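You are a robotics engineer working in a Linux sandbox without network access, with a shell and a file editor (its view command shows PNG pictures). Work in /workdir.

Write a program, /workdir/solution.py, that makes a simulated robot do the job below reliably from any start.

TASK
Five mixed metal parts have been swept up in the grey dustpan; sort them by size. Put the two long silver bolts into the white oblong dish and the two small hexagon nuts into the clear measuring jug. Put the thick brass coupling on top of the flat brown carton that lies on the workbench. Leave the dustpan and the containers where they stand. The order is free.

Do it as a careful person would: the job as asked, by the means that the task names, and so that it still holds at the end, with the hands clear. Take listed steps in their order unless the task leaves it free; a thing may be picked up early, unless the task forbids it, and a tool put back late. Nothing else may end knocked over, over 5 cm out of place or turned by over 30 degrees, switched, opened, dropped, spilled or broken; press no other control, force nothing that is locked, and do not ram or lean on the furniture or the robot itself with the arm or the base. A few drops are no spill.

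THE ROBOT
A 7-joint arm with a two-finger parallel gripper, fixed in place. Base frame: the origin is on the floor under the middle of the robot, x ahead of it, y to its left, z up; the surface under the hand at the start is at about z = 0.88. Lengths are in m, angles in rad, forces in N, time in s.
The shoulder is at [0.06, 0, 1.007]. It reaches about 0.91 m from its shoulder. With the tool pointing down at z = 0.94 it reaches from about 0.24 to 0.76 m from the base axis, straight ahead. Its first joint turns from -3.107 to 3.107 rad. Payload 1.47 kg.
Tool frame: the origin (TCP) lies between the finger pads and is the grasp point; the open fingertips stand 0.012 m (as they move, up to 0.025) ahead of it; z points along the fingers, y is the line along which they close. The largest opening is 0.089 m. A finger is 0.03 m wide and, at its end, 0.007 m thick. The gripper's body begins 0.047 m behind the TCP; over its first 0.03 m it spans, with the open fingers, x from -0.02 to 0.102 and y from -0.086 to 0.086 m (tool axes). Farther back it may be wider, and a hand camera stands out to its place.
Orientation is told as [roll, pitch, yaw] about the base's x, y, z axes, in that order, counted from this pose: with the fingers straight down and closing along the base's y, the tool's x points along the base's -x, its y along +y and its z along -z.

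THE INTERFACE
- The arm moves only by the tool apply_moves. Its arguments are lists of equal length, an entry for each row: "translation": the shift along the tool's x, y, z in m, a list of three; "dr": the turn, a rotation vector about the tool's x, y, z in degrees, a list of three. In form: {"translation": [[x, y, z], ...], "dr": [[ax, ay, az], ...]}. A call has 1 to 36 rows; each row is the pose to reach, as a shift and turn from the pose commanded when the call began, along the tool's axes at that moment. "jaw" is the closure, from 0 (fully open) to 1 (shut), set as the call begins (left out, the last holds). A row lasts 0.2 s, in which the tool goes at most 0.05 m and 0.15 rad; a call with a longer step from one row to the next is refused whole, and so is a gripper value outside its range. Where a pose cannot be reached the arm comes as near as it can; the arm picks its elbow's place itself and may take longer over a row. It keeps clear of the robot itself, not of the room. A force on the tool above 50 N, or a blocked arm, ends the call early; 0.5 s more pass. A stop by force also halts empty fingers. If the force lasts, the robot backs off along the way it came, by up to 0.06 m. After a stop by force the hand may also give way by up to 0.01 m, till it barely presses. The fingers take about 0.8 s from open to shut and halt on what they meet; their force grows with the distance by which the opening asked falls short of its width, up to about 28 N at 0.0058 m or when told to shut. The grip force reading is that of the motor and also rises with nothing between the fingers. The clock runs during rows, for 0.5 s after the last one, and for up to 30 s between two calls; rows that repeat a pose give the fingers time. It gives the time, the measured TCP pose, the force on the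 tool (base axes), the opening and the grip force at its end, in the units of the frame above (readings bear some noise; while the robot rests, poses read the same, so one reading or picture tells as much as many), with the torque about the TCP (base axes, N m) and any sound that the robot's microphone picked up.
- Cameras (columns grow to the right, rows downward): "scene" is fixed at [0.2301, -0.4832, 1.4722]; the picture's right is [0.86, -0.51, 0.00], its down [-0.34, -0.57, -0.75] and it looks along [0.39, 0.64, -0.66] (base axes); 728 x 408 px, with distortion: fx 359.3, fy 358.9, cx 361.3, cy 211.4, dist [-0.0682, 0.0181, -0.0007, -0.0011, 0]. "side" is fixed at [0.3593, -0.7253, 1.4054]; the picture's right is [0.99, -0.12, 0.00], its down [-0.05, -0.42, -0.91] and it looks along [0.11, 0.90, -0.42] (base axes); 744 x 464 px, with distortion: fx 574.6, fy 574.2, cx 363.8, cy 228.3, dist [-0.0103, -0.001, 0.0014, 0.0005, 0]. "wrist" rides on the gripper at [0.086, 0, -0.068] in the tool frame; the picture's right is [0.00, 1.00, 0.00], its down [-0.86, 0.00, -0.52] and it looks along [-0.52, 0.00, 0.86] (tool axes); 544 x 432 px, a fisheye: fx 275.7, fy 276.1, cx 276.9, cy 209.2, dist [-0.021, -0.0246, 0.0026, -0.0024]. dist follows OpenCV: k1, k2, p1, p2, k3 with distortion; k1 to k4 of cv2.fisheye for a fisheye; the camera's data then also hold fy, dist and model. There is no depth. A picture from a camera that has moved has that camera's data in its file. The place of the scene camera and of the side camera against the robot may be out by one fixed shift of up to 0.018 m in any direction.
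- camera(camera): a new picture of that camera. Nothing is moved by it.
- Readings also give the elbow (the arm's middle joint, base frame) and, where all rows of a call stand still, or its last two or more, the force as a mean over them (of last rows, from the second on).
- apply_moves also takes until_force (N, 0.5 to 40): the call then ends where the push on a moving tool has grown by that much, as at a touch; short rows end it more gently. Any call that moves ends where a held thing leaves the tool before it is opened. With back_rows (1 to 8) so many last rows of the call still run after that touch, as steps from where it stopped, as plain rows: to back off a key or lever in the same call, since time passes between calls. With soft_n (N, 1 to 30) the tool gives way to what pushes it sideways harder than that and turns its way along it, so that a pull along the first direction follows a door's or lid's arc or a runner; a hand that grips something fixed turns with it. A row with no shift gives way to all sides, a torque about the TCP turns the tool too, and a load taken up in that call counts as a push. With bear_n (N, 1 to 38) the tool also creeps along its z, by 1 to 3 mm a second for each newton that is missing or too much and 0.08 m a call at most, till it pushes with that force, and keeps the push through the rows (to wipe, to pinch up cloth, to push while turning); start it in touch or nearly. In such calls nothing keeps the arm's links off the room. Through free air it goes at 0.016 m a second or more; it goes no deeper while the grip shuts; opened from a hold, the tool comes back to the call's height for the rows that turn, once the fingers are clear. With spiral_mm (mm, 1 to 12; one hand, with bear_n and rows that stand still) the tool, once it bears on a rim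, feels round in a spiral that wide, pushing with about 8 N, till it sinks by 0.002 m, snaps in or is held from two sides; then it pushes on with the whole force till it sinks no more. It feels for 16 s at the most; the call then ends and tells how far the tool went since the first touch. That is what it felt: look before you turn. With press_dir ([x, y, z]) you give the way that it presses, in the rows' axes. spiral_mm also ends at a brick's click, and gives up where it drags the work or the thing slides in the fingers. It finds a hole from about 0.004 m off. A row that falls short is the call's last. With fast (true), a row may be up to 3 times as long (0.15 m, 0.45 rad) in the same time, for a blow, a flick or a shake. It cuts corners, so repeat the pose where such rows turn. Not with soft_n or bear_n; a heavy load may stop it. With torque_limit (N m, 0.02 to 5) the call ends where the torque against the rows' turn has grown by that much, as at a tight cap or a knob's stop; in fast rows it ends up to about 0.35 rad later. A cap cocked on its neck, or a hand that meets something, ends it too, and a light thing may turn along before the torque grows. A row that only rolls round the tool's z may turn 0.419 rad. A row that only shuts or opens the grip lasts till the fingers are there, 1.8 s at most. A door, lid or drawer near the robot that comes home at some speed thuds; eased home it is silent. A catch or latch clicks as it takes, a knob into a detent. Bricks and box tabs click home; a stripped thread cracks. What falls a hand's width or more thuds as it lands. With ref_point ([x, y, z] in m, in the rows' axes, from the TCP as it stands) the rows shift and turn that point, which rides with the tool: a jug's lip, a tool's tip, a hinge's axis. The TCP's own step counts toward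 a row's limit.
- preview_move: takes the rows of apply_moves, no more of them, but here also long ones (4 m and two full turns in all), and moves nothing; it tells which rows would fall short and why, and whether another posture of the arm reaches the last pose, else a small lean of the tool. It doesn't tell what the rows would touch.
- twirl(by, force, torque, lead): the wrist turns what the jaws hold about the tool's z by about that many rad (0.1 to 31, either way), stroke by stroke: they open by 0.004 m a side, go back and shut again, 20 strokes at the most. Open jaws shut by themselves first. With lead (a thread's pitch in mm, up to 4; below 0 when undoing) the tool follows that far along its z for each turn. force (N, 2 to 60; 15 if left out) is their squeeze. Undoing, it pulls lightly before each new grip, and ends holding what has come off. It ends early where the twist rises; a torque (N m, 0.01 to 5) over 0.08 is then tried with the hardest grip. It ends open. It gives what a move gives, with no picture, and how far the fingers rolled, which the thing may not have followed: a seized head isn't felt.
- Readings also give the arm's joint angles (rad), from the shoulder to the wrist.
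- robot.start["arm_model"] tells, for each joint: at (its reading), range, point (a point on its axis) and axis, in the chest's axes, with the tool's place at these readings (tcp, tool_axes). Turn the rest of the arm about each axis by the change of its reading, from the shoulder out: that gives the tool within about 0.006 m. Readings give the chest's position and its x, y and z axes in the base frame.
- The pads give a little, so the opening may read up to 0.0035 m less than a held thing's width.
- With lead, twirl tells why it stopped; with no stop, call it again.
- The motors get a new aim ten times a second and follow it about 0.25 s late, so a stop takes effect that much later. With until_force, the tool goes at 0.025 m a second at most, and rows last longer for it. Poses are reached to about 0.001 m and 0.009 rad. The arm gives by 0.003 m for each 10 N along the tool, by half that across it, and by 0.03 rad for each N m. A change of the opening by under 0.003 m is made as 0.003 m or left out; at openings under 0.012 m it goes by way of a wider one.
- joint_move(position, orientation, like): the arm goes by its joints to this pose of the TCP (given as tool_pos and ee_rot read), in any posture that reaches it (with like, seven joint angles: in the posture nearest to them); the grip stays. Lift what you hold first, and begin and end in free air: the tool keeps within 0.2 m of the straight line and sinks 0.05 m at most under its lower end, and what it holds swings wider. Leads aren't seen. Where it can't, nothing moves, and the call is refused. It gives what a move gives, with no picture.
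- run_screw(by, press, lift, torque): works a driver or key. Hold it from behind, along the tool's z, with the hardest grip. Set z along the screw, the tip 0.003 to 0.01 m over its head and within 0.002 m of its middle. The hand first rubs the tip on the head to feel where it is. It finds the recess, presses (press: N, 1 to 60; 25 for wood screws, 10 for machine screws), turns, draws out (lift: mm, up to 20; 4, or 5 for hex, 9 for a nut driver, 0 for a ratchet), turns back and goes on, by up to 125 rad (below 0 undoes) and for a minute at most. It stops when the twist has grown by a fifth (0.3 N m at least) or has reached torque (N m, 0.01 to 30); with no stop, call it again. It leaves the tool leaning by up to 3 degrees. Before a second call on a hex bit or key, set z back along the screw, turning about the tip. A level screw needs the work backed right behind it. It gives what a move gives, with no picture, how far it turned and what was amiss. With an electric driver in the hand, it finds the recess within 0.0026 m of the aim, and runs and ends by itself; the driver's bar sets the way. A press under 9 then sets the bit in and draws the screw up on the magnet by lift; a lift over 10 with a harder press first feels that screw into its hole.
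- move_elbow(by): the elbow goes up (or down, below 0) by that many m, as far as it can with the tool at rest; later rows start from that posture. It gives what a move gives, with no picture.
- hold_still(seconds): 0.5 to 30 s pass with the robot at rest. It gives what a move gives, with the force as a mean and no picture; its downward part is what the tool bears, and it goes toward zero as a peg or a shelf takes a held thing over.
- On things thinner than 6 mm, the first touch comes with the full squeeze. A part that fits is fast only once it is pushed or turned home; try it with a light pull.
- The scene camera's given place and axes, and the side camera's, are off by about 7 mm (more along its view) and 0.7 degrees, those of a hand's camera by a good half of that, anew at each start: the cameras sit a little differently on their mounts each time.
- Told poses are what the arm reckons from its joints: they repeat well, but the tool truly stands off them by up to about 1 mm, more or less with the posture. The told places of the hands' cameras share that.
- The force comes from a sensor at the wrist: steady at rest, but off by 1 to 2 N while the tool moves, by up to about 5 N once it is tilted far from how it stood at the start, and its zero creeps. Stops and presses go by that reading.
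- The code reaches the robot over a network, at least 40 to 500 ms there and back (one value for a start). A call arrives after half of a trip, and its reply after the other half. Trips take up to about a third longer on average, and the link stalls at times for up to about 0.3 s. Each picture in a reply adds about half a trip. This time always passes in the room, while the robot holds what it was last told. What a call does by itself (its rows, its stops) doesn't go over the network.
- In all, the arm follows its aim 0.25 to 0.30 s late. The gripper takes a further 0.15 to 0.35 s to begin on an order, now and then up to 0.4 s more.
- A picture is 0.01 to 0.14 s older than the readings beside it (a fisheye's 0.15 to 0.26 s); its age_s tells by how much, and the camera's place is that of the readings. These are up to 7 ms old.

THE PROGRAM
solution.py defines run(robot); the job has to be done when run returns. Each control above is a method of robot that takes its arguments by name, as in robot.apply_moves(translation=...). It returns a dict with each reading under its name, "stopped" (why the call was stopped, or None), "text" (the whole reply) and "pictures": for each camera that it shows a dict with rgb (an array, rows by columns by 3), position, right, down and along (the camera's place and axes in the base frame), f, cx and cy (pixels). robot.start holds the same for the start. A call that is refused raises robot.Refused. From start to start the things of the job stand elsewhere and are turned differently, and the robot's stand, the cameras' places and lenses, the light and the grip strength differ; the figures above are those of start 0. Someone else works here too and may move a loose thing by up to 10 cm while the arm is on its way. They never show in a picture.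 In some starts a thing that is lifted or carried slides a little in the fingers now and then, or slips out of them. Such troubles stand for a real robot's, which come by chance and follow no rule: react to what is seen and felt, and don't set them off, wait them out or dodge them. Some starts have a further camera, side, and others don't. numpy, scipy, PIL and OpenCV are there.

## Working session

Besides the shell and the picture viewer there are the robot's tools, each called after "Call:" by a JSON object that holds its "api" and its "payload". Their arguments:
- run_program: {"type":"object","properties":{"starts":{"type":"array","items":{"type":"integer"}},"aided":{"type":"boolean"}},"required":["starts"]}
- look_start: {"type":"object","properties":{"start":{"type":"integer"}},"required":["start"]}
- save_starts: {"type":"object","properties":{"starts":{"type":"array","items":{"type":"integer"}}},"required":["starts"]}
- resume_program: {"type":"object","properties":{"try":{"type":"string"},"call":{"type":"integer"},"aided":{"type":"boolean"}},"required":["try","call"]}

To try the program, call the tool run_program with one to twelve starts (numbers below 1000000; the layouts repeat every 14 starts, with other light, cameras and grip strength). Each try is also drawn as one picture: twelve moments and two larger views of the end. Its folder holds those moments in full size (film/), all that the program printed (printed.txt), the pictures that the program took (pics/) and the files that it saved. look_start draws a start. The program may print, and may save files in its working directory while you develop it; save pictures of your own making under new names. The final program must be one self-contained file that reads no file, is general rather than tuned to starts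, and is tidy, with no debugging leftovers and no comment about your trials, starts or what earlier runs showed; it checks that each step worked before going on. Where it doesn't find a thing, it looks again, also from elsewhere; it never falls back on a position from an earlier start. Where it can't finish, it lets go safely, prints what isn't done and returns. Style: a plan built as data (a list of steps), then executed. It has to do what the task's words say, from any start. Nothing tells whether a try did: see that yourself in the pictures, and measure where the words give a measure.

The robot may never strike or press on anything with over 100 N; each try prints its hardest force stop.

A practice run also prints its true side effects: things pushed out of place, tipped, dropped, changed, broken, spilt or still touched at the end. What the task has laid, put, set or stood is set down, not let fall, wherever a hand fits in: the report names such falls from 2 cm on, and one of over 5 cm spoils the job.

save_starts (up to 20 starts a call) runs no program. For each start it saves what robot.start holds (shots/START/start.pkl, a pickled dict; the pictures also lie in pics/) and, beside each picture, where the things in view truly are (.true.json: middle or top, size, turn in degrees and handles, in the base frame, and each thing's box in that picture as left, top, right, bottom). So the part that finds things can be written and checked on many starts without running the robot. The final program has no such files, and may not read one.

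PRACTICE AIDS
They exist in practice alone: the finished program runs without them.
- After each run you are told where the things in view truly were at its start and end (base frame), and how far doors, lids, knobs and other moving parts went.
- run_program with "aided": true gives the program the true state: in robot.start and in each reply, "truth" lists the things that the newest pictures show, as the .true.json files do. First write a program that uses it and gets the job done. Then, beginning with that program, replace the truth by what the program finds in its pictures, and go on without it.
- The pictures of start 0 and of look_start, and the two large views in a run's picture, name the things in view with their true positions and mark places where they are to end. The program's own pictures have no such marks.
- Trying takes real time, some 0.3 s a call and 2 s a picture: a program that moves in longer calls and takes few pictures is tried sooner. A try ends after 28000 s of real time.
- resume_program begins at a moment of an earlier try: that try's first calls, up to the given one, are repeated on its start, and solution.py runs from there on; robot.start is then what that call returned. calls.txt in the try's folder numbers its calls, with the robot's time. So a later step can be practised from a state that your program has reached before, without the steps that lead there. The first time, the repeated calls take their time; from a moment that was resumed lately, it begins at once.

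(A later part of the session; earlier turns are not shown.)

View /workdir/dev/a.png

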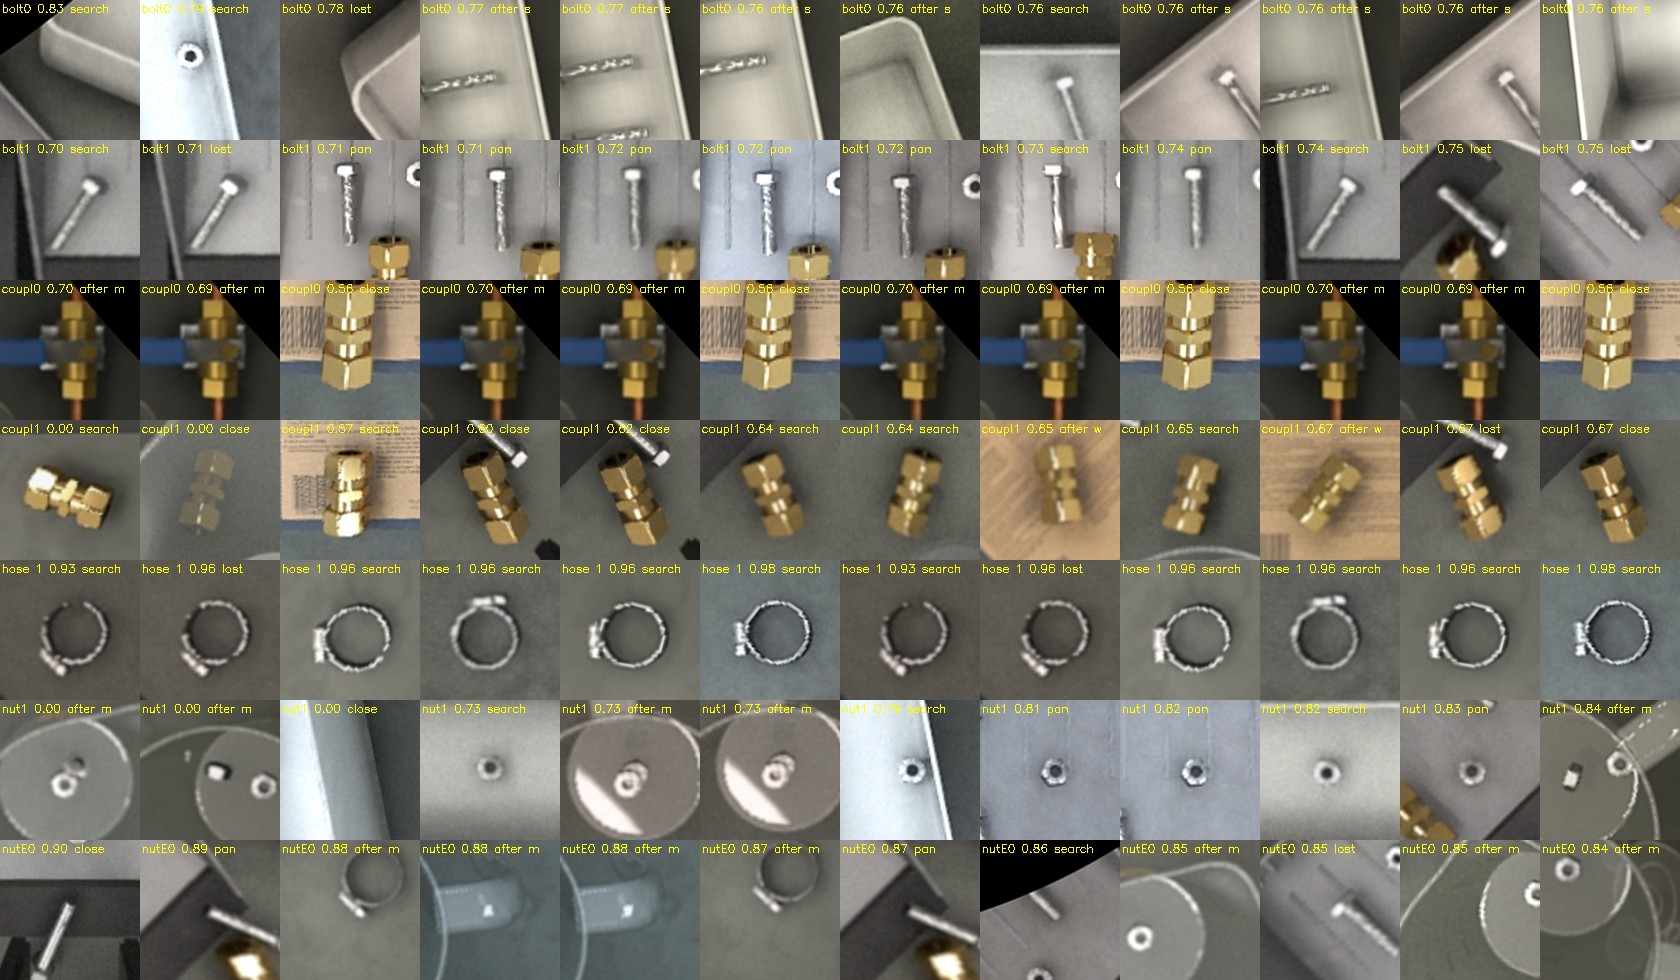

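```bash
cd /workdir && wc -l dev/sol.py && sed -n 1,420p dev/sol.py
```

```text
933 dev/sol.py
"""Sort the metal parts in the dustpan: bolts into the dish, nuts into the jug, coupling onto the carton.

Everything is found with the wrist camera, by matching outlines on level planes. Lengths are
in m and angles in rad; heights within a shape count from what it stands on.
"""
from collections import Counter, namedtuple
from itertools import product

import cv2
import numpy as np
from scipy.optimize import least_squares
from scipy.spatial.transform import Rotation

Step = namedtuple('Step', 'part goal')

PLAN = [
    Step('coupling', 'carton'),
    Step('bolt', 'dish'),
    Step('bolt', 'dish'),
    Step('nut', 'jug'),
    Step('nut', 'jug'),
]
ROUNDS = 2                  # a step that fails is taken up again after the others
ATTEMPTS = 6                # picks per step and round

PI = np.pi
BENCH = 0.88
SHOULDER = np.array([0.06, 0.0, 1.007])
DOWN = np.diag([-1.0, 1.0, -1.0])
OPEN = 0.0888               # widest opening of the fingers
LOOK_HEIGHT = 1.11          # the fingertips clear every container here
CARRY_HEIGHT = 0.975
SURVEY_BEARINGS = np.radians([-35, 15, 65])
SPARE_BEARINGS = np.radians([90, 40, -10, -60])


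class Mishap(Exception):
    """Something went otherwise than planned, so that the attempt has to begin anew."""


class Slip(Mishap):
    """The part has left the fingers."""


# ---------------------------------------------------------------- geometry

def unit(angle):
    return np.stack([np.cos(angle), np.sin(angle)], -1)


def distance(a, b):
    return np.linalg.norm(np.subtract(a, b), axis=-1)


def turn_matrix(yaw):
    cos, sin = unit(yaw)
    return np.array([[cos, -sin, 0], [sin, cos, 0], [0, 0, 1]])


def placed(points, where, base=BENCH):
    """The points of a shape that stands at where.xy, turned by where.yaw."""
    return points @ turn_matrix(where.yaw).T + [*where.xy, base]


def outside(xy, where, half):
    """How far xy lies outside the rectangle with these half sizes."""
    local = (xy - where.xy) @ turn_matrix(where.yaw)[:2, :2]
    return np.linalg.norm(np.maximum(abs(local) - half, 0))


def lattice(low, high, counts):
    """Points that fill a box evenly."""
    return np.array(list(product(*map(np.linspace, low, high, counts))))


# An outline is an array of (point, outward normal) pairs.

def edge(start, end, spacing):
    points = np.linspace(start, end, max(2, round(distance(start, end) / spacing) + 1))
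    x, y, _ = points[-1] - points[0]
    return np.stack([points, np.tile([y, -x, 0] / np.hypot(x, y), (len(points), 1))], 1)


def circle(radius, z, count):
    out = np.c_[unit(np.arange(count) * 2 * PI / count), np.zeros(count)]
    return np.stack([out * radius + [0, 0, z], out], 1)


def mirrored(*outlines, signs=(1, -1, 1)):
    outline = np.concatenate(outlines)
    return np.concatenate([outline, outline * signs])


def rectangle(a, b, z, corner, spacing):
    return mirrored(edge([corner - a, -b, z], [a - corner, -b, z], spacing),
                    edge([a, corner - b, z], [a, b - corner, z], spacing), signs=(-1, -1, 1))


# ---------------------------------------------------------------- what the things look like

# Each probe of a cue is three points: the first stands out in that layer against the other two.
Cue = namedtuple('Cue', 'layer contrast probes')


def cue(layer, contrast, outline, high, low, other=None):
    offsets = high, low, low if other is None else other
    return Cue(layer, contrast, np.stack([outline[:, 0] + outline[:, 1] * d for d in offsets], 1))


def pan_rim(spacing):
    return mirrored(edge([-0.106, 0.11, 0.055], [-0.106, 0.01, 0.055], spacing),
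                    edge([-0.1, 0.117, 0.055], [-0.055, 0.117, 0.055], spacing),
                    edge([-0.045, 0.117, 0.052], [0.09, 0.1205, 0.008], spacing))


def jug_rim(count):
    rim = circle(0.0587, 0.145, count)
    spout = np.maximum(1 - np.arccos(-rim[:, 1, :1]) / 0.75, 0) ** 1.5
    rim[:, 0] += 0.013 * spout * rim[:, 1]
    return rim


def walls(rim, taper):
    """Points on the walls under a rim; taper is the foot's size as a share of the rim's."""
    return np.concatenate([rim[:, 0] * [taper + (1 - taper) * up, taper + (1 - taper) * up, up] for up in (0.1, 0.55, 1)])


# period: turn after which it looks the same; edges: its upper edges; body: all that the hand must
# avoid; floor: height of what lies in or on it; half, rounding: its footprint; room: where parts go.
Container = namedtuple('Container', 'cues period edges body floor half rounding room')

PAN_OVERHANGS = mirrored(edge([-0.092, 0.004, 0.053], [-0.092, 0.11, 0.053], 0.008),      # comb
                         edge([-0.234, 0.007, 0.06], [-0.11, 0.007, 0.058], 0.008))[:, 0]  # handle
JUG_HANDLE = mirrored(edge([0.06, 0.011, 0.135], [0.1, 0.011, 0.125], 0.008),
                      edge([0.101, 0.011, 0.12], [0.095, 0.011, 0.04], 0.01))[:, 0]
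DISH_RIM = rectangle(0.152, 0.058, 0.085, 0.004, 0.008)
CARTON_RIM = rectangle(0.173, 0.132, 0.05, 0, 0.01)

CONTAINERS = {
    'pan': Container(
        [cue('light', 0.15, pan_rim(0.03), 0, -0.006, 0.006),
         cue('light', 0.4, edge([0.062, -0.11, 0.004], [0.062, 0.11, 0.004], 0.025), -0.005, 0.005),
         cue('light', 0.3, edge([-0.2, 0, 0.055], [-0.12, 0, 0.055], 0.02), 0, -0.018, 0.018)],
        2 * PI, np.r_[pan_rim(0.008)[:, 0], PAN_OVERHANGS], np.r_[walls(pan_rim(0.008), 1), PAN_OVERHANGS],
        0.0035, (0.106, 0.12), 0.0, (0.03, 0.06)),
    'dish': Container(
        [cue('light', 0.08, rectangle(0.152, 0.058, 0.085, 0.015, 0.022), 0, -0.006, 0.006),
         cue('light', 0.4, rectangle(0.152, 0.058, 0.085, 0.02, 0.03), -0.008, 0.03)],
        PI, DISH_RIM[:, 0], walls(DISH_RIM, 0.93), 0.004, (0.135, 0.04), 0.015, (0.09, 0.012)),
    'jug': Container(
        [cue('light', 0.15, np.r_[jug_rim(36), edge([0.068, 0, 0.135], [0.086, 0, 0.132], 0.003) * [[1], [4]]], 0, -0.005, 0.005),
         cue('light', 0.12, circle(0.048, 0.006, 18), -0.006, 0.006)],
        2 * PI, np.r_[jug_rim(48)[:, 0], JUG_HANDLE], np.r_[walls(jug_rim(48), 0.84), JUG_HANDLE],
        0.005, (0, 0), 0.05, (0, 0)),
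    'carton': Container(
        [cue('warm', 0.2, rectangle(0.166, 0.125, 0.05, 0.02, 0.03), -0.006, 0.006)],
        PI, CARTON_RIM[:, 0], walls(CARTON_RIM, 1), 0.05, (0.17, 0.13), 0.0, (0.09, 0.06)),
}

# A way in which a kind of thing can lie. sure: least score of a match; half, height: its size;
# level: height at which the pads must reach it; grips: (turn of the hand, width gripped, cost);
# holders: the containers in which it looks like this, None standing for the bare bench.
Posture = namedtuple('Posture', 'kind cues period sure half height level grips holders')

SHANK = edge([-0.024, 0, 0.009], [0.024, 0, 0.009], 0.006)
BOLT_ENDS = mirrored(edge([0.028, -0.002, 0.009], [0.028, 0.002, 0.009], 0.004), signs=(-1, -1, 1))
COUPLING_SIDES = mirrored(mirrored(edge([0.013, -0.0145, 0.014], [0.021, -0.0145, 0.014], 0.004)), signs=(-1, 1, 1))
COUPLING_ENDS = mirrored(edge([0.026, -0.007, 0.014], [0.026, 0.007, 0.014], 0.007), signs=(-1, -1, 1))
RING = circle(0.0064, 0.008, 12)
FACET = circle(0.002, 0.016, 12)
ANY_GRIP = [(turn, 0.018, 0.0) for turn in np.arange(0, PI, PI / 12)]

COUPLING = Posture(
    'coupling', [cue('yellow', 0.25, COUPLING_SIDES, -0.004, 0.004), cue('yellow', 0.25, COUPLING_ENDS, -0.005, 0.008)],
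    PI, 0.55, (0.027, 0.016), 0.027, 0.012, [(0, 0.031, 0), (PI / 2, 0.054, 0.8)], (None, 'pan', 'carton', 'dish'))
FLAT_NUT = Posture(
    'nut', [cue('light', 0.5, RING, 0, -0.0064), cue('light', 0.3, RING, 0, 0.004), cue('rough', 0.8, RING, -0.002, 0.01)],
    0, 0.72, (0.008, 0.008), 0.008, 0.006, ANY_GRIP, (None, *CONTAINERS))
BOLT = Posture(
    'bolt', [cue('light', 0.3, SHANK, 0, -0.006, 0.006), cue('rough', 0.8, SHANK, 0, -0.015, 0.015),
             cue('rough', 0.8, BOLT_ENDS, -0.003, 0.008), cue('light', 0.2, BOLT_ENDS, -0.005, 0.003)],
    PI, 0.68, (0.029, 0.007), 0.016, 0.007,
    [(0, 0.012, 0), (0.25, 0.018, 0.5), (-0.25, 0.018, 0.5), (PI / 2, 0.062, 1.0)], (None, 'pan', 'carton'))
BOLT_ON_WHITE = BOLT._replace(
    cues=[cue('rough', 0.6, SHANK, 0, -0.015, 0.015), cue('rough', 0.6, BOLT_ENDS, -0.003, 0.008)], holders=('dish',))
HOSE_CLIP = Posture(
    'hose clip', [cue('rough', 0.8, circle(0.02, 0.008, 20), 0, -0.013, 0.012)],
    0, 0.8, (0.023, 0.023), 0.012, 0, [], (None,))
NUT_ON_EDGE = FLAT_NUT._replace(
    cues=[cue('light', 0.3, FACET, 0, 0.006), cue('rough', 0.8, FACET, 0.002, 0.016)],
    height=0.017, level=0.008, holders=(None, 'pan', 'carton', 'jug'))
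POSTURES = [COUPLING, FLAT_NUT, BOLT, BOLT_ON_WHITE, HOSE_CLIP, NUT_ON_EDGE]    # of two that overlap, the earlier holds
HELD_GAPS = {'coupling': (0.022, 0.06), 'bolt': (0.006, 0.062), 'nut': (0.005, 0.021)}


# ---------------------------------------------------------------- the hand and its poses

def tip_lead(gap):
    """How far the fingertips stand ahead of the TCP."""
    return np.interp(gap, [0.02, 0.05, 0.07, OPEN], [0.025, 0.0226, 0.0185, 0.012])


def finger_boxes(gap):
    """Low and high corners, in tool axes, of the fingers and their links, tips first."""
    h, tip = gap / 2, tip_lead(gap)
    side = np.array([[[-0.015, h, tip - 0.013], [0.015, h + 0.007, tip]],
                     [[-0.015, h, tip - 0.045], [0.015, h + 0.014, tip - 0.013]],
                     [[-0.017, 0.6 * h, -0.037], [0.017, h + 0.032, tip - 0.043]],
                     [[-0.020, 0.4 * h, -0.075], [0.020, 0.8 * h + 0.05, -0.037]]])
    return np.stack([side, np.sort(side * [1, -1, 1], axis=1)], 1).reshape(-1, 2, 3)


PALM = np.array([[[-0.028, -0.052, -0.12], [0.028, 0.052, -0.045]]])
CAMERA_AND_WRIST = np.array([[[0.066, -0.017, -0.12], [0.105, 0.017, -0.048]],
                             [[0.028, -0.017, -0.12], [0.066, 0.017, -0.075]],
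                             [[-0.06, -0.052, -0.25], [0.045, 0.052, -0.08]]])


def hand_boxes(gap):
    return np.concatenate([CAMERA_AND_WRIST, PALM, finger_boxes(gap)])


def corners(boxes):
    return np.concatenate([lattice(low, high, (2, 2, 2)) for low, high in boxes])


# A pose is [radius, bearing, z, spin, outward lean, sideways lean] of the TCP about the shoulder.
# Spin is the yaw less the bearing. The last joint cannot pass spin 0, so blending two poses
# entry by entry gives a path that the arm can follow.
RADIUS, BEARING, Z, SPIN = range(4)


def bearing(xy):
    return np.arctan2(xy[1] - SHOULDER[1], xy[0] - SHOULDER[0])


def attitude(yaw, lean):
    """Tool axes; lean is the level vector toward which the fingers swing from straight down."""
    return Rotation.from_rotvec([lean[1], -lean[0], 0]).as_matrix() @ turn_matrix(yaw) @ DOWN


def pose_of(point, axes):
    toward = bearing(point)
    local = turn_matrix(-toward) @ axes
    lean = local[:2, 2] / np.sinc(np.arccos(min(1.0, -local[2, 2])) / PI)
    twist = DOWN @ attitude(0, lean).T @ local @ DOWN
    spin = np.arctan2(twist[1, 0], twist[0, 0]) % (2 * PI)
    return np.array([distance(point[:2], SHOULDER[:2]), toward, point[2], spin, *lean])


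def frame(pose):
    point = np.r_[SHOULDER[:2] + pose[RADIUS] * unit(pose[BEARING]), pose[Z]]
    return point, turn_matrix(pose[BEARING]) @ attitude(pose[SPIN], pose[4:])


def shifted(pose, tool=(0, 0, 0), up=0.0):
    point, axes = frame(pose)
    return pose_of(point + axes @ tool + [0, 0, up], axes)


def reachable(pose):
    point, axes = frame(pose)
    wrist = point - 0.247 * axes[:, 2] - SHOULDER
    along = wrist @ axes[:, 2]
    across = np.linalg.norm(wrist - along * axes[:, 2]) - 0.076
    return np.hypot(across, along) < 0.625 and np.hypot(*wrist[:2]) > 0.18 and 0.6 < pose[SPIN] < 2 * PI - 0.6


def clearance(pose, boxes, cloud):
    """Least distance from the boxes, which ride on the tool, to the points; below 0 where they overlap."""
    point, axes = frame(pose)
    local = (cloud[distance(cloud[:, :2], point[:2]) < 0.22] - point) @ axes
    gaps = np.maximum(boxes[:, :1] - local, local - boxes[:, 1:])
    return (np.linalg.norm(np.maximum(gaps, 0), axis=-1) + np.minimum(gaps.max(-1), 0)).min(initial=1.0)


def blend(start, end, step):
    """Poses after start up to end, at most a step and a row's turn apart."""
    change = abs(end - start)
    length = np.linalg.norm(change[:3] * [1, max(start[RADIUS], end[RADIUS]), 1])
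    turn = abs((end - start)[[BEARING, SPIN]].sum()) + np.hypot(*change[4:]) + 0.7 * change[BEARING]
    return list(np.linspace(start, end, int(max(length / step, turn / 0.13)) + 2)[1:])


class Arm:
    """The moves, and the latest readings."""

    def __init__(self, robot):
        self.robot = robot
        self.state = robot.start
        self.load = None            # points of the held part in tool axes

    @property
    def frame(self):
        return np.array(self.state['tool_pos']), Rotation.from_euler('xyz', self.state['ee_rot']).as_matrix() @ DOWN

    @property
    def pose(self):
        return pose_of(*self.frame)

    @property
    def gap(self):
        return self.state['finger_gap']

    def boxes(self, gap):
        load = [] if self.load is None else [[[self.load.min(0), self.load.max(0)]]]
        return np.concatenate([hand_boxes(gap), *load])

    def swing_to(self, pose):
        """Go to a pose by the joints, into a plain elbow-up posture."""
        point, axes = frame(pose)
        try:
            self.state = self.robot.joint_move(
                position=point.tolist(), orientation=Rotation.from_matrix(axes @ DOWN).as_euler('xyz').tolist(),
                like=[pose[BEARING], -0.4, 0, 1.7, 0, 1.4, PI - pose[SPIN]])
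        except self.robot.Refused:
            self.move([pose])

    def move(self, waypoints, step=0.04, touch=None):
        """Pass through the poses. With touch (N), stop on meeting something and return True."""
        starts = [self.pose, *waypoints]
        rows = [row for start, end in zip(starts, waypoints) for row in blend(start, end, step)]
        guard = {} if touch is None else {'until_force': touch}
        for first in range(0, len(rows), 36):
            point, axes = self.frame
            goals = [frame(row) for row in rows[first:first + 36]]
            try:
                self.state = self.robot.apply_moves(
                    translation=[((p - point) @ axes).tolist() for p, _ in goals],
                    dr=[Rotation.from_matrix(axes.T @ a).as_rotvec(degrees=True).tolist() for _, a in goals], **guard)
            except self.robot.Refused as refusal:
                raise Mishap(f'a move was refused: {refusal}') from None
            stopped = self.state['stopped'] or ''
            if self.load is not None and ('left the tool' in stopped or self.gap < 0.004):
                self.load = None
                raise Slip('the part slipped from the fingers')
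            if touch and 'force' in stopped:
                return True
            if distance(self.frame[0], goals[-1][0]) > 0.01:
                raise Mishap(f'the arm fell short of its aim. {stopped}')
        return False

    def set_gap(self, gap):
        if gap == 0 or abs(gap - self.gap) > 0.002:
            self.state = self.robot.apply_moves(translation=[[0, 0, 0]], dr=[[0, 0, 0]], jaw=max(0.0, 1 - gap / OPEN))


# ---------------------------------------------------------------- pictures

class View:
    """A picture of the wrist camera with the hand blanked out.

    mount is the shift and turn of the camera against its told place, shared by all views.
    """

    def __init__(self, picture, point, axes, boxes, mount):
        self.picture, self.mount = picture, mount
        rgb = cv2.GaussianBlur(np.float32(picture['rgb']), (0, 0), 0.6)
        rows, cols = np.indices(rgb.shape[:2])
        blank = np.uint8(np.hypot(cols - picture['cx'], rows - picture['cy']) > 1.03 * picture['f'])
        for low, high in boxes[len(CAMERA_AND_WRIST):]:
            outline = self.pixels(point + lattice(low, high + [0, 0, 0.003], (5, 5, 5)) @ axes.T)
            cv2.fillConvexPoly(blank, cv2.convexHull(np.int32(outline)), 1)
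        rgb[cv2.dilate(blank, np.ones((9, 9))) > 0] = np.nan
        light = np.log(rgb.min(2) + 8)
        red, green, blue = np.moveaxis(np.log(rgb + 15), -1, 0)
        self.layers = {'light': light,
                       'rough': np.log(cv2.GaussianBlur(np.hypot(*np.gradient(light)), (5, 5), 1.2) + 0.02),
                       'warm': red - blue, 'yellow': 2 * green - red - blue}

    @property
    def origin(self):
        return self.camera(self.mount)[0]

    def camera(self, mount):
        told = np.array([self.picture[key] for key in ('right', 'down', 'along')]).T
        return self.picture['position'] + told @ mount[:3], told @ Rotation.from_rotvec(mount[3:]).as_matrix()

    def pixels(self, points, mount=None):
        origin, axes = self.camera(self.mount if mount is None else mount)
        x, y, z = np.moveaxis((points - origin) @ axes, -1, 0)
        off, lens = np.hypot(x, y) + 1e-9, self.picture
        angle = np.minimum(np.arctan2(off, z), 1.3)
        scale = angle * np.polyval([*lens['dist'][3::-1], 1], angle ** 2) / off
        return np.stack([lens['f'] * x * scale + lens['cx'], lens['fy'] * y * scale + lens['cy']], -1)

    def level(self, layer, centre, z, cells, res):
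        """The layer as it would lie on a level plane: a square grid of 2 * cells + 1 points a side."""
        steps = np.arange(-cells, cells + 1) * res
        x, y = np.meshgrid(centre[0] + steps, centre[1] + steps)
        where = np.float32(self.pixels(np.dstack([x, y, np.full_like(x, z)])))
        return cv2.remap(self.layers[layer], where, None, cv2.INTER_LINEAR, borderValue=np.nan)


Find = namedtuple('Find', 'xy yaw score')
UNSEEN = 0.25               # what a probe counts for where the picture is blank


def turns(period, step):
    return np.arange(0, period or step, step)


def scan(view, cues, centre, span, res, yaws, base=BENCH, stride=1):
    """The places within span of centre that fit the cues, best first, with scores from 0 to 1."""
    margin = int(max(np.linalg.norm(c.probes[..., :2], axis=-1).max() for c in cues) / res) + 2
    half = int(span / res / stride) * stride
    levels = {}

    def sample(layer, point, widen):
        key = layer, round(point[2], 3), widen
        if key not in levels:
            level = view.level(layer, centre, base + point[2], half + margin, res)
            levels[key] = np.maximum(level, cv2.dilate(level, np.ones((3, 3)))) if widen else level
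        i, j = (round(value / res) + margin for value in point[:2])
        return levels[key][j:j + 2 * half + 1:stride, i:i + 2 * half + 1:stride]

    def fit(c, yaw):
        total = 0
        for high, low, other in (c.probes @ turn_matrix(yaw).T).tolist():
            lead = sample(c.layer, high, stride > 1) - np.maximum(sample(c.layer, low, False), sample(c.layer, other, False))
```

```bash
cd /workdir && sed -n 420,800p dev/sol.py
```

```text
            lead = sample(c.layer, high, stride > 1) - np.maximum(sample(c.layer, low, False), sample(c.layer, other, False))
            total += cv2.patchNaNs(np.tanh(np.maximum(lead, 0) / c.contrast), UNSEEN)
        return total / len(c.probes)

    scores = np.array([np.prod([fit(c, yaw) for c in cues], axis=0) for yaw in yaws]) ** (1 / len(cues))
    best = scores.max(0)
    window = np.ones([2 * int(0.007 / res / stride) + 1] * 2)
    peaks = np.argwhere((best == cv2.dilate(best, window)) & (best > UNSEEN + 0.05))
    finds = [Find(centre + (np.array([i, j]) * stride - half) * res, yaws[scores[:, j, i].argmax()], best[j, i]) for j, i in peaks]
    return sorted(finds, key=lambda find: -find.score)


def refine(view, shape, guess):
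    """The best fit of a container close to a guess."""
    finds = scan(view, shape.cues, guess.xy, 0.015, 0.0015, guess.yaw + np.arange(-5, 6) * 0.012)
    return finds[0] if finds else guess._replace(score=0.0)


def match(view, shape, centre, span):
    """The best fit of a container within span of centre."""
    guesses = scan(view, shape.cues, centre, span, 0.003, turns(shape.period, 0.06), stride=2)
    return max((refine(view, shape, guess) for guess in guesses[:2]), key=lambda find: find.score, default=Find(centre, 0.0, 0.0))


# holder: the container that the part lies in or on; None on the bench
Part = namedtuple('Part', 'posture xy yaw score holder')


def floor_of(holder):
    return BENCH + (CONTAINERS[holder].floor if holder else 0.0)


def body_of(part):
    a, b = part.posture.half
    return placed(lattice([-a, -b, 0.002], [a, b, part.posture.height], (round(a / 0.004) + 1, round(b / 0.004) + 1, 2)),
                  part, floor_of(part.holder))


def mark_of(part):
    """The point of a part that its cues are centred on."""
    return np.r_[part.xy, floor_of(part.holder) + part.posture.cues[0].probes[0, 0, 2]]


def distinct(parts):
    """Without the matches that lie on a more telling or a better one."""
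    kept = []
    for part in sorted(parts, key=lambda p: ([q is p.posture for q in POSTURES].index(True), -p.score)):
        margin = 0.01 if part.posture is NUT_ON_EDGE else 0.003
        if all(outside(part.xy, other, other.posture.half) > margin for other in kept):
            kept.append(part)
    return kept


def twin(part, others, tolerance):
    """The sighting among the others that shows the same part, or None."""
    alike = [other for other in others if other.posture is part.posture and distance(other.xy, part.xy) < tolerance
             and abs(np.sin(other.yaw - part.yaw)) < 0.3]
    return min(alike, key=lambda other: distance(other.xy, part.xy), default=None)


class Scene:
    """What is known of the bench, and how pictures add to it."""

    def __init__(self):
        self.mount = np.zeros(6)
        self.where = {}             # container name -> Find
        self.parts = []
        self.first_views = []       # taken before anything was moved

    def obstacles(self, parts):
        bodies = [placed(CONTAINERS[name].body, where) for name, where in self.where.items()]
        return np.concatenate([np.empty((0, 3)), *bodies, *map(body_of, parts)])

    def near(self, xy, margin):
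        """The containers that reach to within the margin of xy."""
        return [name for name, where in self.where.items()
                if outside(xy, where, CONTAINERS[name].half) <= CONTAINERS[name].rounding + margin]

    def locate(self, name, views, sure):
        """Find a container anywhere in the views."""
        return self.adopt(name, [match(view, CONTAINERS[name], view.origin[:2], 0.5) for view in views], sure)

    def track(self, name, views, sure):
        """Find a container again about where it was."""
        return self.adopt(name, [match(view, CONTAINERS[name], self.where[name].xy, 0.13) for view in views], sure)

    def adopt(self, name, finds, sure):
        best = max(finds, key=lambda find: find.score)
        if best.score >= sure:
            self.where[name] = best
        return best.score >= sure

    def sightings(self, view, centre, span):
        """The parts that one view shows within span of centre."""
        edges = np.concatenate([placed(CONTAINERS[name].edges, where) for name, where in self.where.items()])
        holders = {None, *self.near(centre, span)}
        bases = [BENCH + 0.003] + [floor_of('carton')] * ('carton' in holders)
        parts = []
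        for posture, base in product([p for p in POSTURES if holders & set(p.holders)], bases):
            for find in scan(view, posture.cues, centre, span + posture.half[0], 0.001, turns(posture.period, 0.08), base):
                if find.score < posture.sure:
                    break
                part = Part(posture, *find, next(iter(self.near(find.xy, 0)), None))
                sight = view.origin - mark_of(part)
                grazes_edge = np.linalg.norm(np.cross(edges - mark_of(part), sight), axis=1).min() < 0.007 * np.linalg.norm(sight)
                if part.holder in posture.holders and abs(floor_of(part.holder) - base) < 0.01 and not grazes_edge:
                    parts.append(part)
        return [part for part in distinct(parts) if distance(part.xy, centre) < span]

    def calibrate(self, views):
        """Correct the camera's mount so that views from several sides agree on the parts in the pan."""
        seen = [[part for part in self.sightings(view, self.where['pan'].xy, 0.14)
                 if part.holder == 'pan' and part.posture is not NUT_ON_EDGE] for view in views]
        marks, shots = [], []
        for part in seen[len(seen) // 2]:
            twins = [(view, other) for view, others in zip(views, seen) if (other := twin(part, others, 0.024))]
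            if len(twins) > 1:
                blur = 0.8 if part.posture is FLAT_NUT else 2.0
                shots += [(len(marks), view, view.pixels(mark_of(other)), blur) for view, other in twins]
                marks.append(mark_of(part))

        def misfit(x):
            points = np.array(marks) + np.c_[x[6:].reshape(-1, 2), np.zeros(len(marks))]
            errors = [(view.pixels(points[i], x[:6]) - pixel) / blur for i, view, pixel, blur in shots]
            return np.concatenate([x[:3] / 0.004, x[3:6] / 0.007, *errors])

        if len(marks) > 1:
            self.mount[:] = least_squares(misfit, np.zeros(6 + 2 * len(marks)), loss='soft_l1', x_scale=0.01).x[:6]

    def was_there(self, part):
        """Whether the nearest of the first views already showed something like the part in its place."""
        mark, posture = mark_of(part), part.posture
        views = [view for view in self.first_views if np.isfinite(view.level('light', mark, mark[2], 4, 0.006)).all()]
        if not views:
            return False
        view = min(views, key=lambda v: distance(v.origin, mark))
        finds = scan(view, posture.cues, part.xy, 0.008, 0.001, [part.yaw], floor_of(part.holder))
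        return bool(finds) and finds[0].score > 0.8 * part.score

    def take_stock(self, views, centre, span):
        """Renew the parts around centre: those that two views show in the same place."""
        for name in self.near(centre, 0.1):
            self.track(name, views, 0.6)
        seen = [self.sightings(view, centre, span) for view in views]
        agreed = []
        for part in sum(seen, []):
            twins = [other for others in seen if (other := twin(part, others, 0.009))]
            fixture = part.holder in (None, 'carton') and part.posture is not HOSE_CLIP and self.was_there(part)
            if len(twins) > 1 and not fixture:
                agreed.append(part._replace(xy=np.mean([other.xy for other in twins], 0)))
        kept = [part for part in self.parts if distance(part.xy, centre) > span - 0.02 and not twin(part, agreed, 0.02)]
        self.parts = distinct(kept + agreed)


# ---------------------------------------------------------------- choosing poses

Grasp = namedtuple('Grasp', 'pose gap width')
RELEASE = 0.014             # how much the fingers open to let go


def look_pose(xy, spin):
    """The hand points at xy from above, leaning no more than its reach asks."""
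    radius = max(0.25, distance(xy, SHOULDER[:2]))
    for lean in np.arange(0.15 if radius > 0.5 else 0, 0.85, 0.05):
        pose = np.array([radius - (LOOK_HEIGHT - BENCH) * np.tan(lean), bearing(xy), LOOK_HEIGHT, spin, lean, 0])
        if reachable(pose):
            break
    return pose


def drawn_back(pose, height):
    """The pose moved back along the fingers until the TCP is at that height."""
    return shifted(pose, (0, 0, (height - pose[Z]) / frame(pose)[1][2, 2]))


def standing_on(floor, point, axes, outline):
    """The pose on the tool's axis through point at which the outline just touches the floor."""
    lowest = point[2] + (outline @ axes[2]).min()
    return pose_of(point + axes[:, 2] * (floor - lowest) / axes[2, 2], axes)


def plan_grasp(part, cloud, failed):
    """The plainest grasp that keeps the hand off the cloud and differs from the poses that failed."""
    posture, floor = part.posture, floor_of(part.holder)
    options = []
    for (turn, width, cost), flip, shift, slacks, pitch in product(
            posture.grips, (0, PI), (0, -0.005, 0.005, -0.01, 0.01), product((0.01, 0.004), repeat=2), (0, -0.25, 0.25, -0.5, 0.5)):
        yaw = part.yaw + turn + flip
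        extent = max(0.0, abs(unit(turn)) @ posture.half - 0.011)
        pad_rise = abs(np.sin(pitch)) * max(0.003, 0.015 - np.sign(pitch) * shift - extent)
        if 0.0015 + pad_rise <= posture.level:
            cost += 40 * abs(shift) + 100 * (0.02 - sum(slacks)) + 2.5 * abs(pitch) + 0.1 * np.cos(yaw - bearing(part.xy)) + 0.1
            options.append((cost, yaw, width, shift, slacks, pitch))
    best, least = None, np.inf
    for cost, yaw, width, shift, slacks, pitch in sorted(options):
        if cost >= least:
            break
        gap, axes = width + sum(slacks), attitude(yaw, pitch * unit(yaw))
        point = np.r_[part.xy, floor + posture.level] - axes @ [shift, (slacks[0] - slacks[1]) / 2, 0]
        pose = standing_on(floor + 0.0015, point, axes, corners(finger_boxes(width)[:1]))
        if not (reachable(pose) and reachable(shifted(pose, (0, 0, -0.1)))):
            continue
        between = [[[-0.015, -gap / 2, -0.045], [0.015, gap / 2, tip_lead(width)]]]
        room = clearance(pose, np.concatenate([hand_boxes(gap), between]), cloud)
        cost += 400 * max(0, 0.006 - room)
        cost += sum(1.5 for other in failed if distance(frame(other)[0], frame(pose)[0]) < 0.015 and abs(np.sin(other[SPIN] - pose[SPIN])) < 0.2)
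        if room > -0.004 and cost < least:
            best, least = Grasp(pose, gap, width), cost
    if best is None:
        raise Mishap(f'the hand finds no room around the {posture.kind}')
    return best


def hover_height(name):
    return max(1.04, BENCH + CONTAINERS[name].edges[:, 2].max() + 0.07)


def plan_release(name, where, arm, cloud):
    """Where the held part is let go, and how far it then hangs over the container's floor."""
    room, boxes = np.array(CONTAINERS[name].room), arm.boxes(arm.gap + RELEASE)
    outline = np.concatenate([arm.load, corners(finger_boxes(arm.gap)[:2])])
    best, least = None, np.inf
    for spot, turn in product(np.unique(lattice([*-room, 0], [*room, 0], (9, 3, 1)), axis=0), np.arange(4) * PI / 2):
        point = placed(spot, where, floor_of(name))
        for lean in np.arange(0, 0.75, 0.06):
            axes = attitude(where.yaw + turn, lean * unit(bearing(point)))
            pose = standing_on(floor_of(name), point + [0, 0, 0.008] - axes @ arm.load.mean(0), axes, outline)
            cost = 3 * lean + 0.15 * abs(pose[SPIN] - arm.pose[SPIN]) + distance(point[:2], arm.frame[0][:2])
            if cost > least:
                break
            hang = 0.0
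            while (free := clearance(shifted(pose, up=hang), boxes, cloud)) < 0.005:
                hang += 0.004
            pose = shifted(pose, up=hang)
            cost += 60 * hang + 100 * max(0, 0.016 - free)
            if cost < least and reachable(pose) and reachable(drawn_back(pose, hover_height(name))):
                best, least = (pose, hang), cost
    if best is None:
        raise Mishap(f'the {name} is out of reach')
    return best


# ---------------------------------------------------------------- the job

class Job:

    def __init__(self, robot):
        self.robot = robot
        self.arm = Arm(robot)
        self.scene = Scene()
        self.done = Counter()       # Step -> how often it has been completed
        self.trouble_spots = []     # where attempts went wrong, latest first
        self.searched = []          # places inspected since the hand last touched anything
        self.failed = []            # grasp poses that took nothing

    def remaining(self):
        return list((Counter(PLAN) - self.done).elements())

    def travel(self, goal, touch=None):
        """Back out of wherever the hand is and go to the goal, over all that is known to stand between."""
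        boxes, cloud = self.arm.boxes(self.arm.gap), self.scene.obstacles(self.scene.parts)
        loaded = self.arm.load is not None
        step = 0.02 if loaded else 0.035

        def cramped(pose):
            return pose[Z] < CARRY_HEIGHT or clearance(pose, boxes, cloud) < 0.022

        start = self.arm.pose
        while cramped(start):
            start = shifted(start, (0, 0, -0.01))
        path = np.array([start, *blend(start, goal, step)])
        if loaded:
            path[:-1, Z] = start[Z]
        for pose in path:
            while cramped(pose):
                pose[Z] += 0.01
        heights = np.minimum(np.maximum.accumulate(path[:, Z]), np.maximum.accumulate(path[::-1, Z])[::-1])
        index = np.arange(len(path))
        path[:, Z] = (heights - 0.7 * step * abs(index[:, None] - index)).max(1)
        if self.arm.move([start, *path, goal], 1.4 * step, touch):
            raise Mishap('the hand met something on its way')

    def snap(self):
        picture = self.robot.camera(camera='wrist')['pictures']['wrist']
        return View(picture, *self.arm.frame, self.arm.boxes(self.arm.gap), self.scene.mount)

    def look(self, xy, spin):
        self.travel(look_pose(xy, spin))
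        return self.snap()

    def look_around(self, xy):
        spins = [PI / 2, PI, 3 * PI / 2]
        return [self.look(xy, spin) for spin in (spins if self.arm.pose[SPIN] < PI else spins[::-1])]

    def overview(self, toward):
        self.arm.swing_to(np.array([0.42, toward, 1.3, PI, 0.52, 0]))
        return self.snap()

    def survey(self):
        """Find the containers and the parts, and calibrate the camera on the way."""
        scene = self.scene
        bearings = SURVEY_BEARINGS if self.arm.pose[BEARING] < SURVEY_BEARINGS.mean() else SURVEY_BEARINGS[::-1]
        scene.first_views = [self.overview(toward) for toward in bearings]
        if not self.locate('pan'):
            raise Mishap('the dustpan is not to be seen')
        views = self.look_around(scene.where['pan'].xy)
        scene.track('pan', views, 0.5)
        scene.calibrate(views)
        for name in dict.fromkeys(step.goal for step in PLAN):
            self.locate(name)
        scene.first_views += views
        scene.take_stock(views, scene.where['pan'].xy, 0.17)
        self.searched = [scene.where['pan'].xy]

    def locate(self, name):
        """Find a container in the first views, or else in views from further places."""
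        views = list(self.scene.first_views)
        if self.scene.locate(name, views, 0.58):
            return True
        for toward in SPARE_BEARINGS:
            views.append(self.overview(toward))
            if self.scene.locate(name, views[-1:], 0.58):
                return True
        return self.scene.locate(name, views, 0.52)

    def inspect(self, xy):
        self.scene.take_stock(self.look_around(xy), xy, 0.17)
        self.searched.append(xy)

    def strays(self, step):
        return [part for part in self.scene.parts if part.posture.kind == step.part and part.holder not in (step.goal, 'jug')]

    def arrived(self, step, parts):
        return sum(part.posture.kind == step.part and part.holder == step.goal for part in parts)

    def search_places(self):
        """Where a missing part may lie, the likeliest first."""
        centres = self.trouble_spots[:3] + [self.scene.where['pan'].xy]
        yield from centres
        for radius, count in (0.17, 6), (0.32, 10):
            for centre, angle in product(centres, np.arange(count) * 2 * PI / count):
                xy = centre + radius * unit(angle + bearing(centre))
                yield SHOULDER[:2] + np.clip(distance(xy, SHOULDER[:2]), 0.28, 0.52) * unit(np.clip(bearing(xy), -1.2, 1.9))
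            yield from (where.xy for where in self.scene.where.values())

    def find(self, step):
        """A part for the step; None if one more than expected already lies in its place."""
        def failures(part):
            return sum(distance(frame(pose)[0][:2], part.xy) < 0.015 for pose in self.failed)

        places = (xy for xy in self.search_places() if all(distance(xy, other) > 0.08 for other in self.searched))
        while True:
            parts = [part for part in self.strays(step) if failures(part) < (2 if part.posture is NUT_ON_EDGE else 6)]
            if parts:
                return min(parts, key=lambda part: (failures(part), part.posture is NUT_ON_EDGE, -part.score))
            if self.arrived(step, self.scene.parts) > self.done[step]:
                return None
            xy = next(places, None)
            if xy is None:
                raise LookupError(f'no {step.part} is to be found')
            self.inspect(xy)

    def aim(self, part):
        """Hover over the part, see that it is still there and settle the grasp."""
        others = [other for other in self.scene.parts if other is not part]
        grasp = plan_grasp(part, self.scene.obstacles(others), self.failed)
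        self.arm.set_gap(grasp.gap)
        self.travel(shifted(grasp.pose, (0, 0, -0.1)), 10 if part.holder is None and grasp.pose[RADIUS] > 0.55 else None)
        seen = self.scene.sightings(self.snap(), part.xy, 0.06)
        again = twin(part, seen, 0.012)
        if again is None and not self.searched:
            raise Mishap(f'the {part.posture.kind} is no longer where it was')
        others += [other for other in seen if other.posture is not NUT_ON_EDGE and distance(other.xy, part.xy) > 0.012]
        part = again or part
        return part, plan_grasp(part, self.scene.obstacles(others), self.failed)

    def pick(self, known):
        arm, kind = self.arm, known.posture.kind
        part, grasp = self.aim(known)
        arm.set_gap(grasp.gap)
        self.travel(shifted(grasp.pose, (0, 0, -0.1)))
```

```bash
cd /workdir && sed -n '800,$p' dev/sol.py
```

```text
        self.travel(shifted(grasp.pose, (0, 0, -0.1)))
        self.searched = []
        self.failed.append(grasp.pose)
        if arm.move([shifted(grasp.pose, (0, 0, -0.025))], 0.005, touch=5) or arm.move([grasp.pose], 0.003, touch=3):
            if arm.pose[Z] > grasp.pose[Z] + 0.003:
                raise Mishap(f'the fingers met something beside the {kind}')
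            arm.move([shifted(arm.pose, up=0.002 + tip_lead(grasp.width) - tip_lead(grasp.gap))])
        arm.set_gap(0)
        if not HELD_GAPS[kind][0] < arm.gap < min(HELD_GAPS[kind][1], grasp.width + 0.01):
            arm.set_gap(grasp.gap)
            raise Mishap(f'the fingers did not close on the {kind}')
        self.failed.pop()
        self.scene.parts = [other for other in self.scene.parts if other is not known]
        point, axes = arm.frame
        arm.load = (body_of(part) - point) @ axes
        arm.load[:, 1] -= arm.load[:, 1].mean()

    def lower(self, pose, hang):
        """Go down by feel; True once the part rests, or the hand is as deep as it fits."""
        arm = self.arm
        if arm.move([shifted(pose, up=0.03)], 0.005, touch=4):
            return False
        if hang > 0.03:
            return not arm.move([pose], 0.003, touch=2.5)
        for _ in range(2):
            if not arm.move([shifted(pose, up=-hang - 0.012)], 0.0015, touch=2.5):
                return False
            arm.move([shifted(arm.pose, up=0.002)])
            if arm.pose[Z] < pose[Z] + 0.01:
                break
        return True

    def set_down(self, name):
        arm, scene = self.arm, self.scene

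        def hover():
            release = plan_release(name, scene.where[name], arm, scene.obstacles(scene.parts))
            self.travel(drawn_back(release[0], hover_height(name)))
            return release

        for _ in range(4):
            hover()
            before = scene.where[name].xy
            if not scene.track(name, [self.snap()], 0.48):
                scene.track(name, self.look_around(before), 0.52)
            elif distance(before, scene.where[name].xy) < 0.02 and self.lower(*hover()):
                arm.load = None
                arm.set_gap(arm.gap + RELEASE)
                return
        raise Mishap(f'the hand does not get down to the {name}')

    def confirm(self, step):
        """See that the part lies where it was let go, or at least nowhere around it."""
        scene, spin, xy = self.scene, self.arm.pose[SPIN], self.arm.frame[0][:2]
        view = self.look(xy + 0.05 * unit(spin + bearing(xy)), spin)
        seen = [part for part in scene.sightings(view, xy, 0.15) if part.holder == step.goal and part.posture.kind == step.part]
        if len(seen) > self.done[step]:
            scene.parts = [part for part in scene.parts if part.holder != step.goal or part.posture.kind != step.part] + seen[:self.done[step] + 1]
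            return
        self.inspect(xy)
        to_come = PLAN.count(step) - self.done[step] - 1
        if self.arrived(step, scene.parts) <= self.done[step] and len(self.strays(step)) > to_come:
            raise Mishap(f'the {step.part} did not stay in place')

    def recover(self):
        """After a mishap: put back what is still held, then see how things lie."""
        try:
            if self.arm.load is not None:
                self.set_down('pan')
        except Mishap as mishap:
            print(mishap)
        xy = self.arm.frame[0][:2]
        self.trouble_spots.insert(0, xy)
        self.searched = []
        self.inspect(xy)

    def execute(self, step):
        if step.goal not in self.scene.where:
            print(f'the {step.goal} is not to be seen')
            return
        for _ in range(ATTEMPTS):
            try:
                part = self.find(step)
                if part is not None:
                    self.pick(part)
                    self.set_down(step.goal)
                    self.confirm(step)
                self.done[step] += 1
                return
            except LookupError as lack:
                print(lack)
                return
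            except Mishap as mishap:
                print(f'{step.part}: {mishap}')
                self.recover()

    def check_pan(self):
        """A part that still lies in the pan reopens its step."""
        self.searched = []
        self.inspect(self.scene.where['pan'].xy)
        for step in set(PLAN):
            left = sum(part.holder == 'pan' and part.posture is not NUT_ON_EDGE for part in self.strays(step))
            self.done[step] = max(0, min(self.done[step], PLAN.count(step) - left))

    def stand_clear(self):
        """Let go of anything still held, low over what is below, and raise the hand."""
        arm = self.arm
        if arm.load is not None:
            arm.move([np.r_[arm.pose[:Z], BENCH + 0.02, arm.pose[SPIN:]]], 0.003, touch=3)
            arm.load = None
            arm.set_gap(arm.gap + RELEASE)
        self.travel(np.array([0.4, arm.pose[BEARING], 1.2, PI, 0.2, 0]))


def run(robot):
    job = Job(robot)
    try:
        job.survey()
        for _ in range(ROUNDS):
            for step in job.remaining():
                job.execute(step)
            job.check_pan()
            if not job.remaining():
                break
    except Mishap as mishap:
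        print(mishap)
    try:
        job.stand_clear()
    except Mishap as mishap:
        print(mishap)
    for step in job.remaining():
        print(f'NOT DONE: {step.part} to the {step.goal}')
    if not job.remaining():
        print('all five parts are sorted')
```

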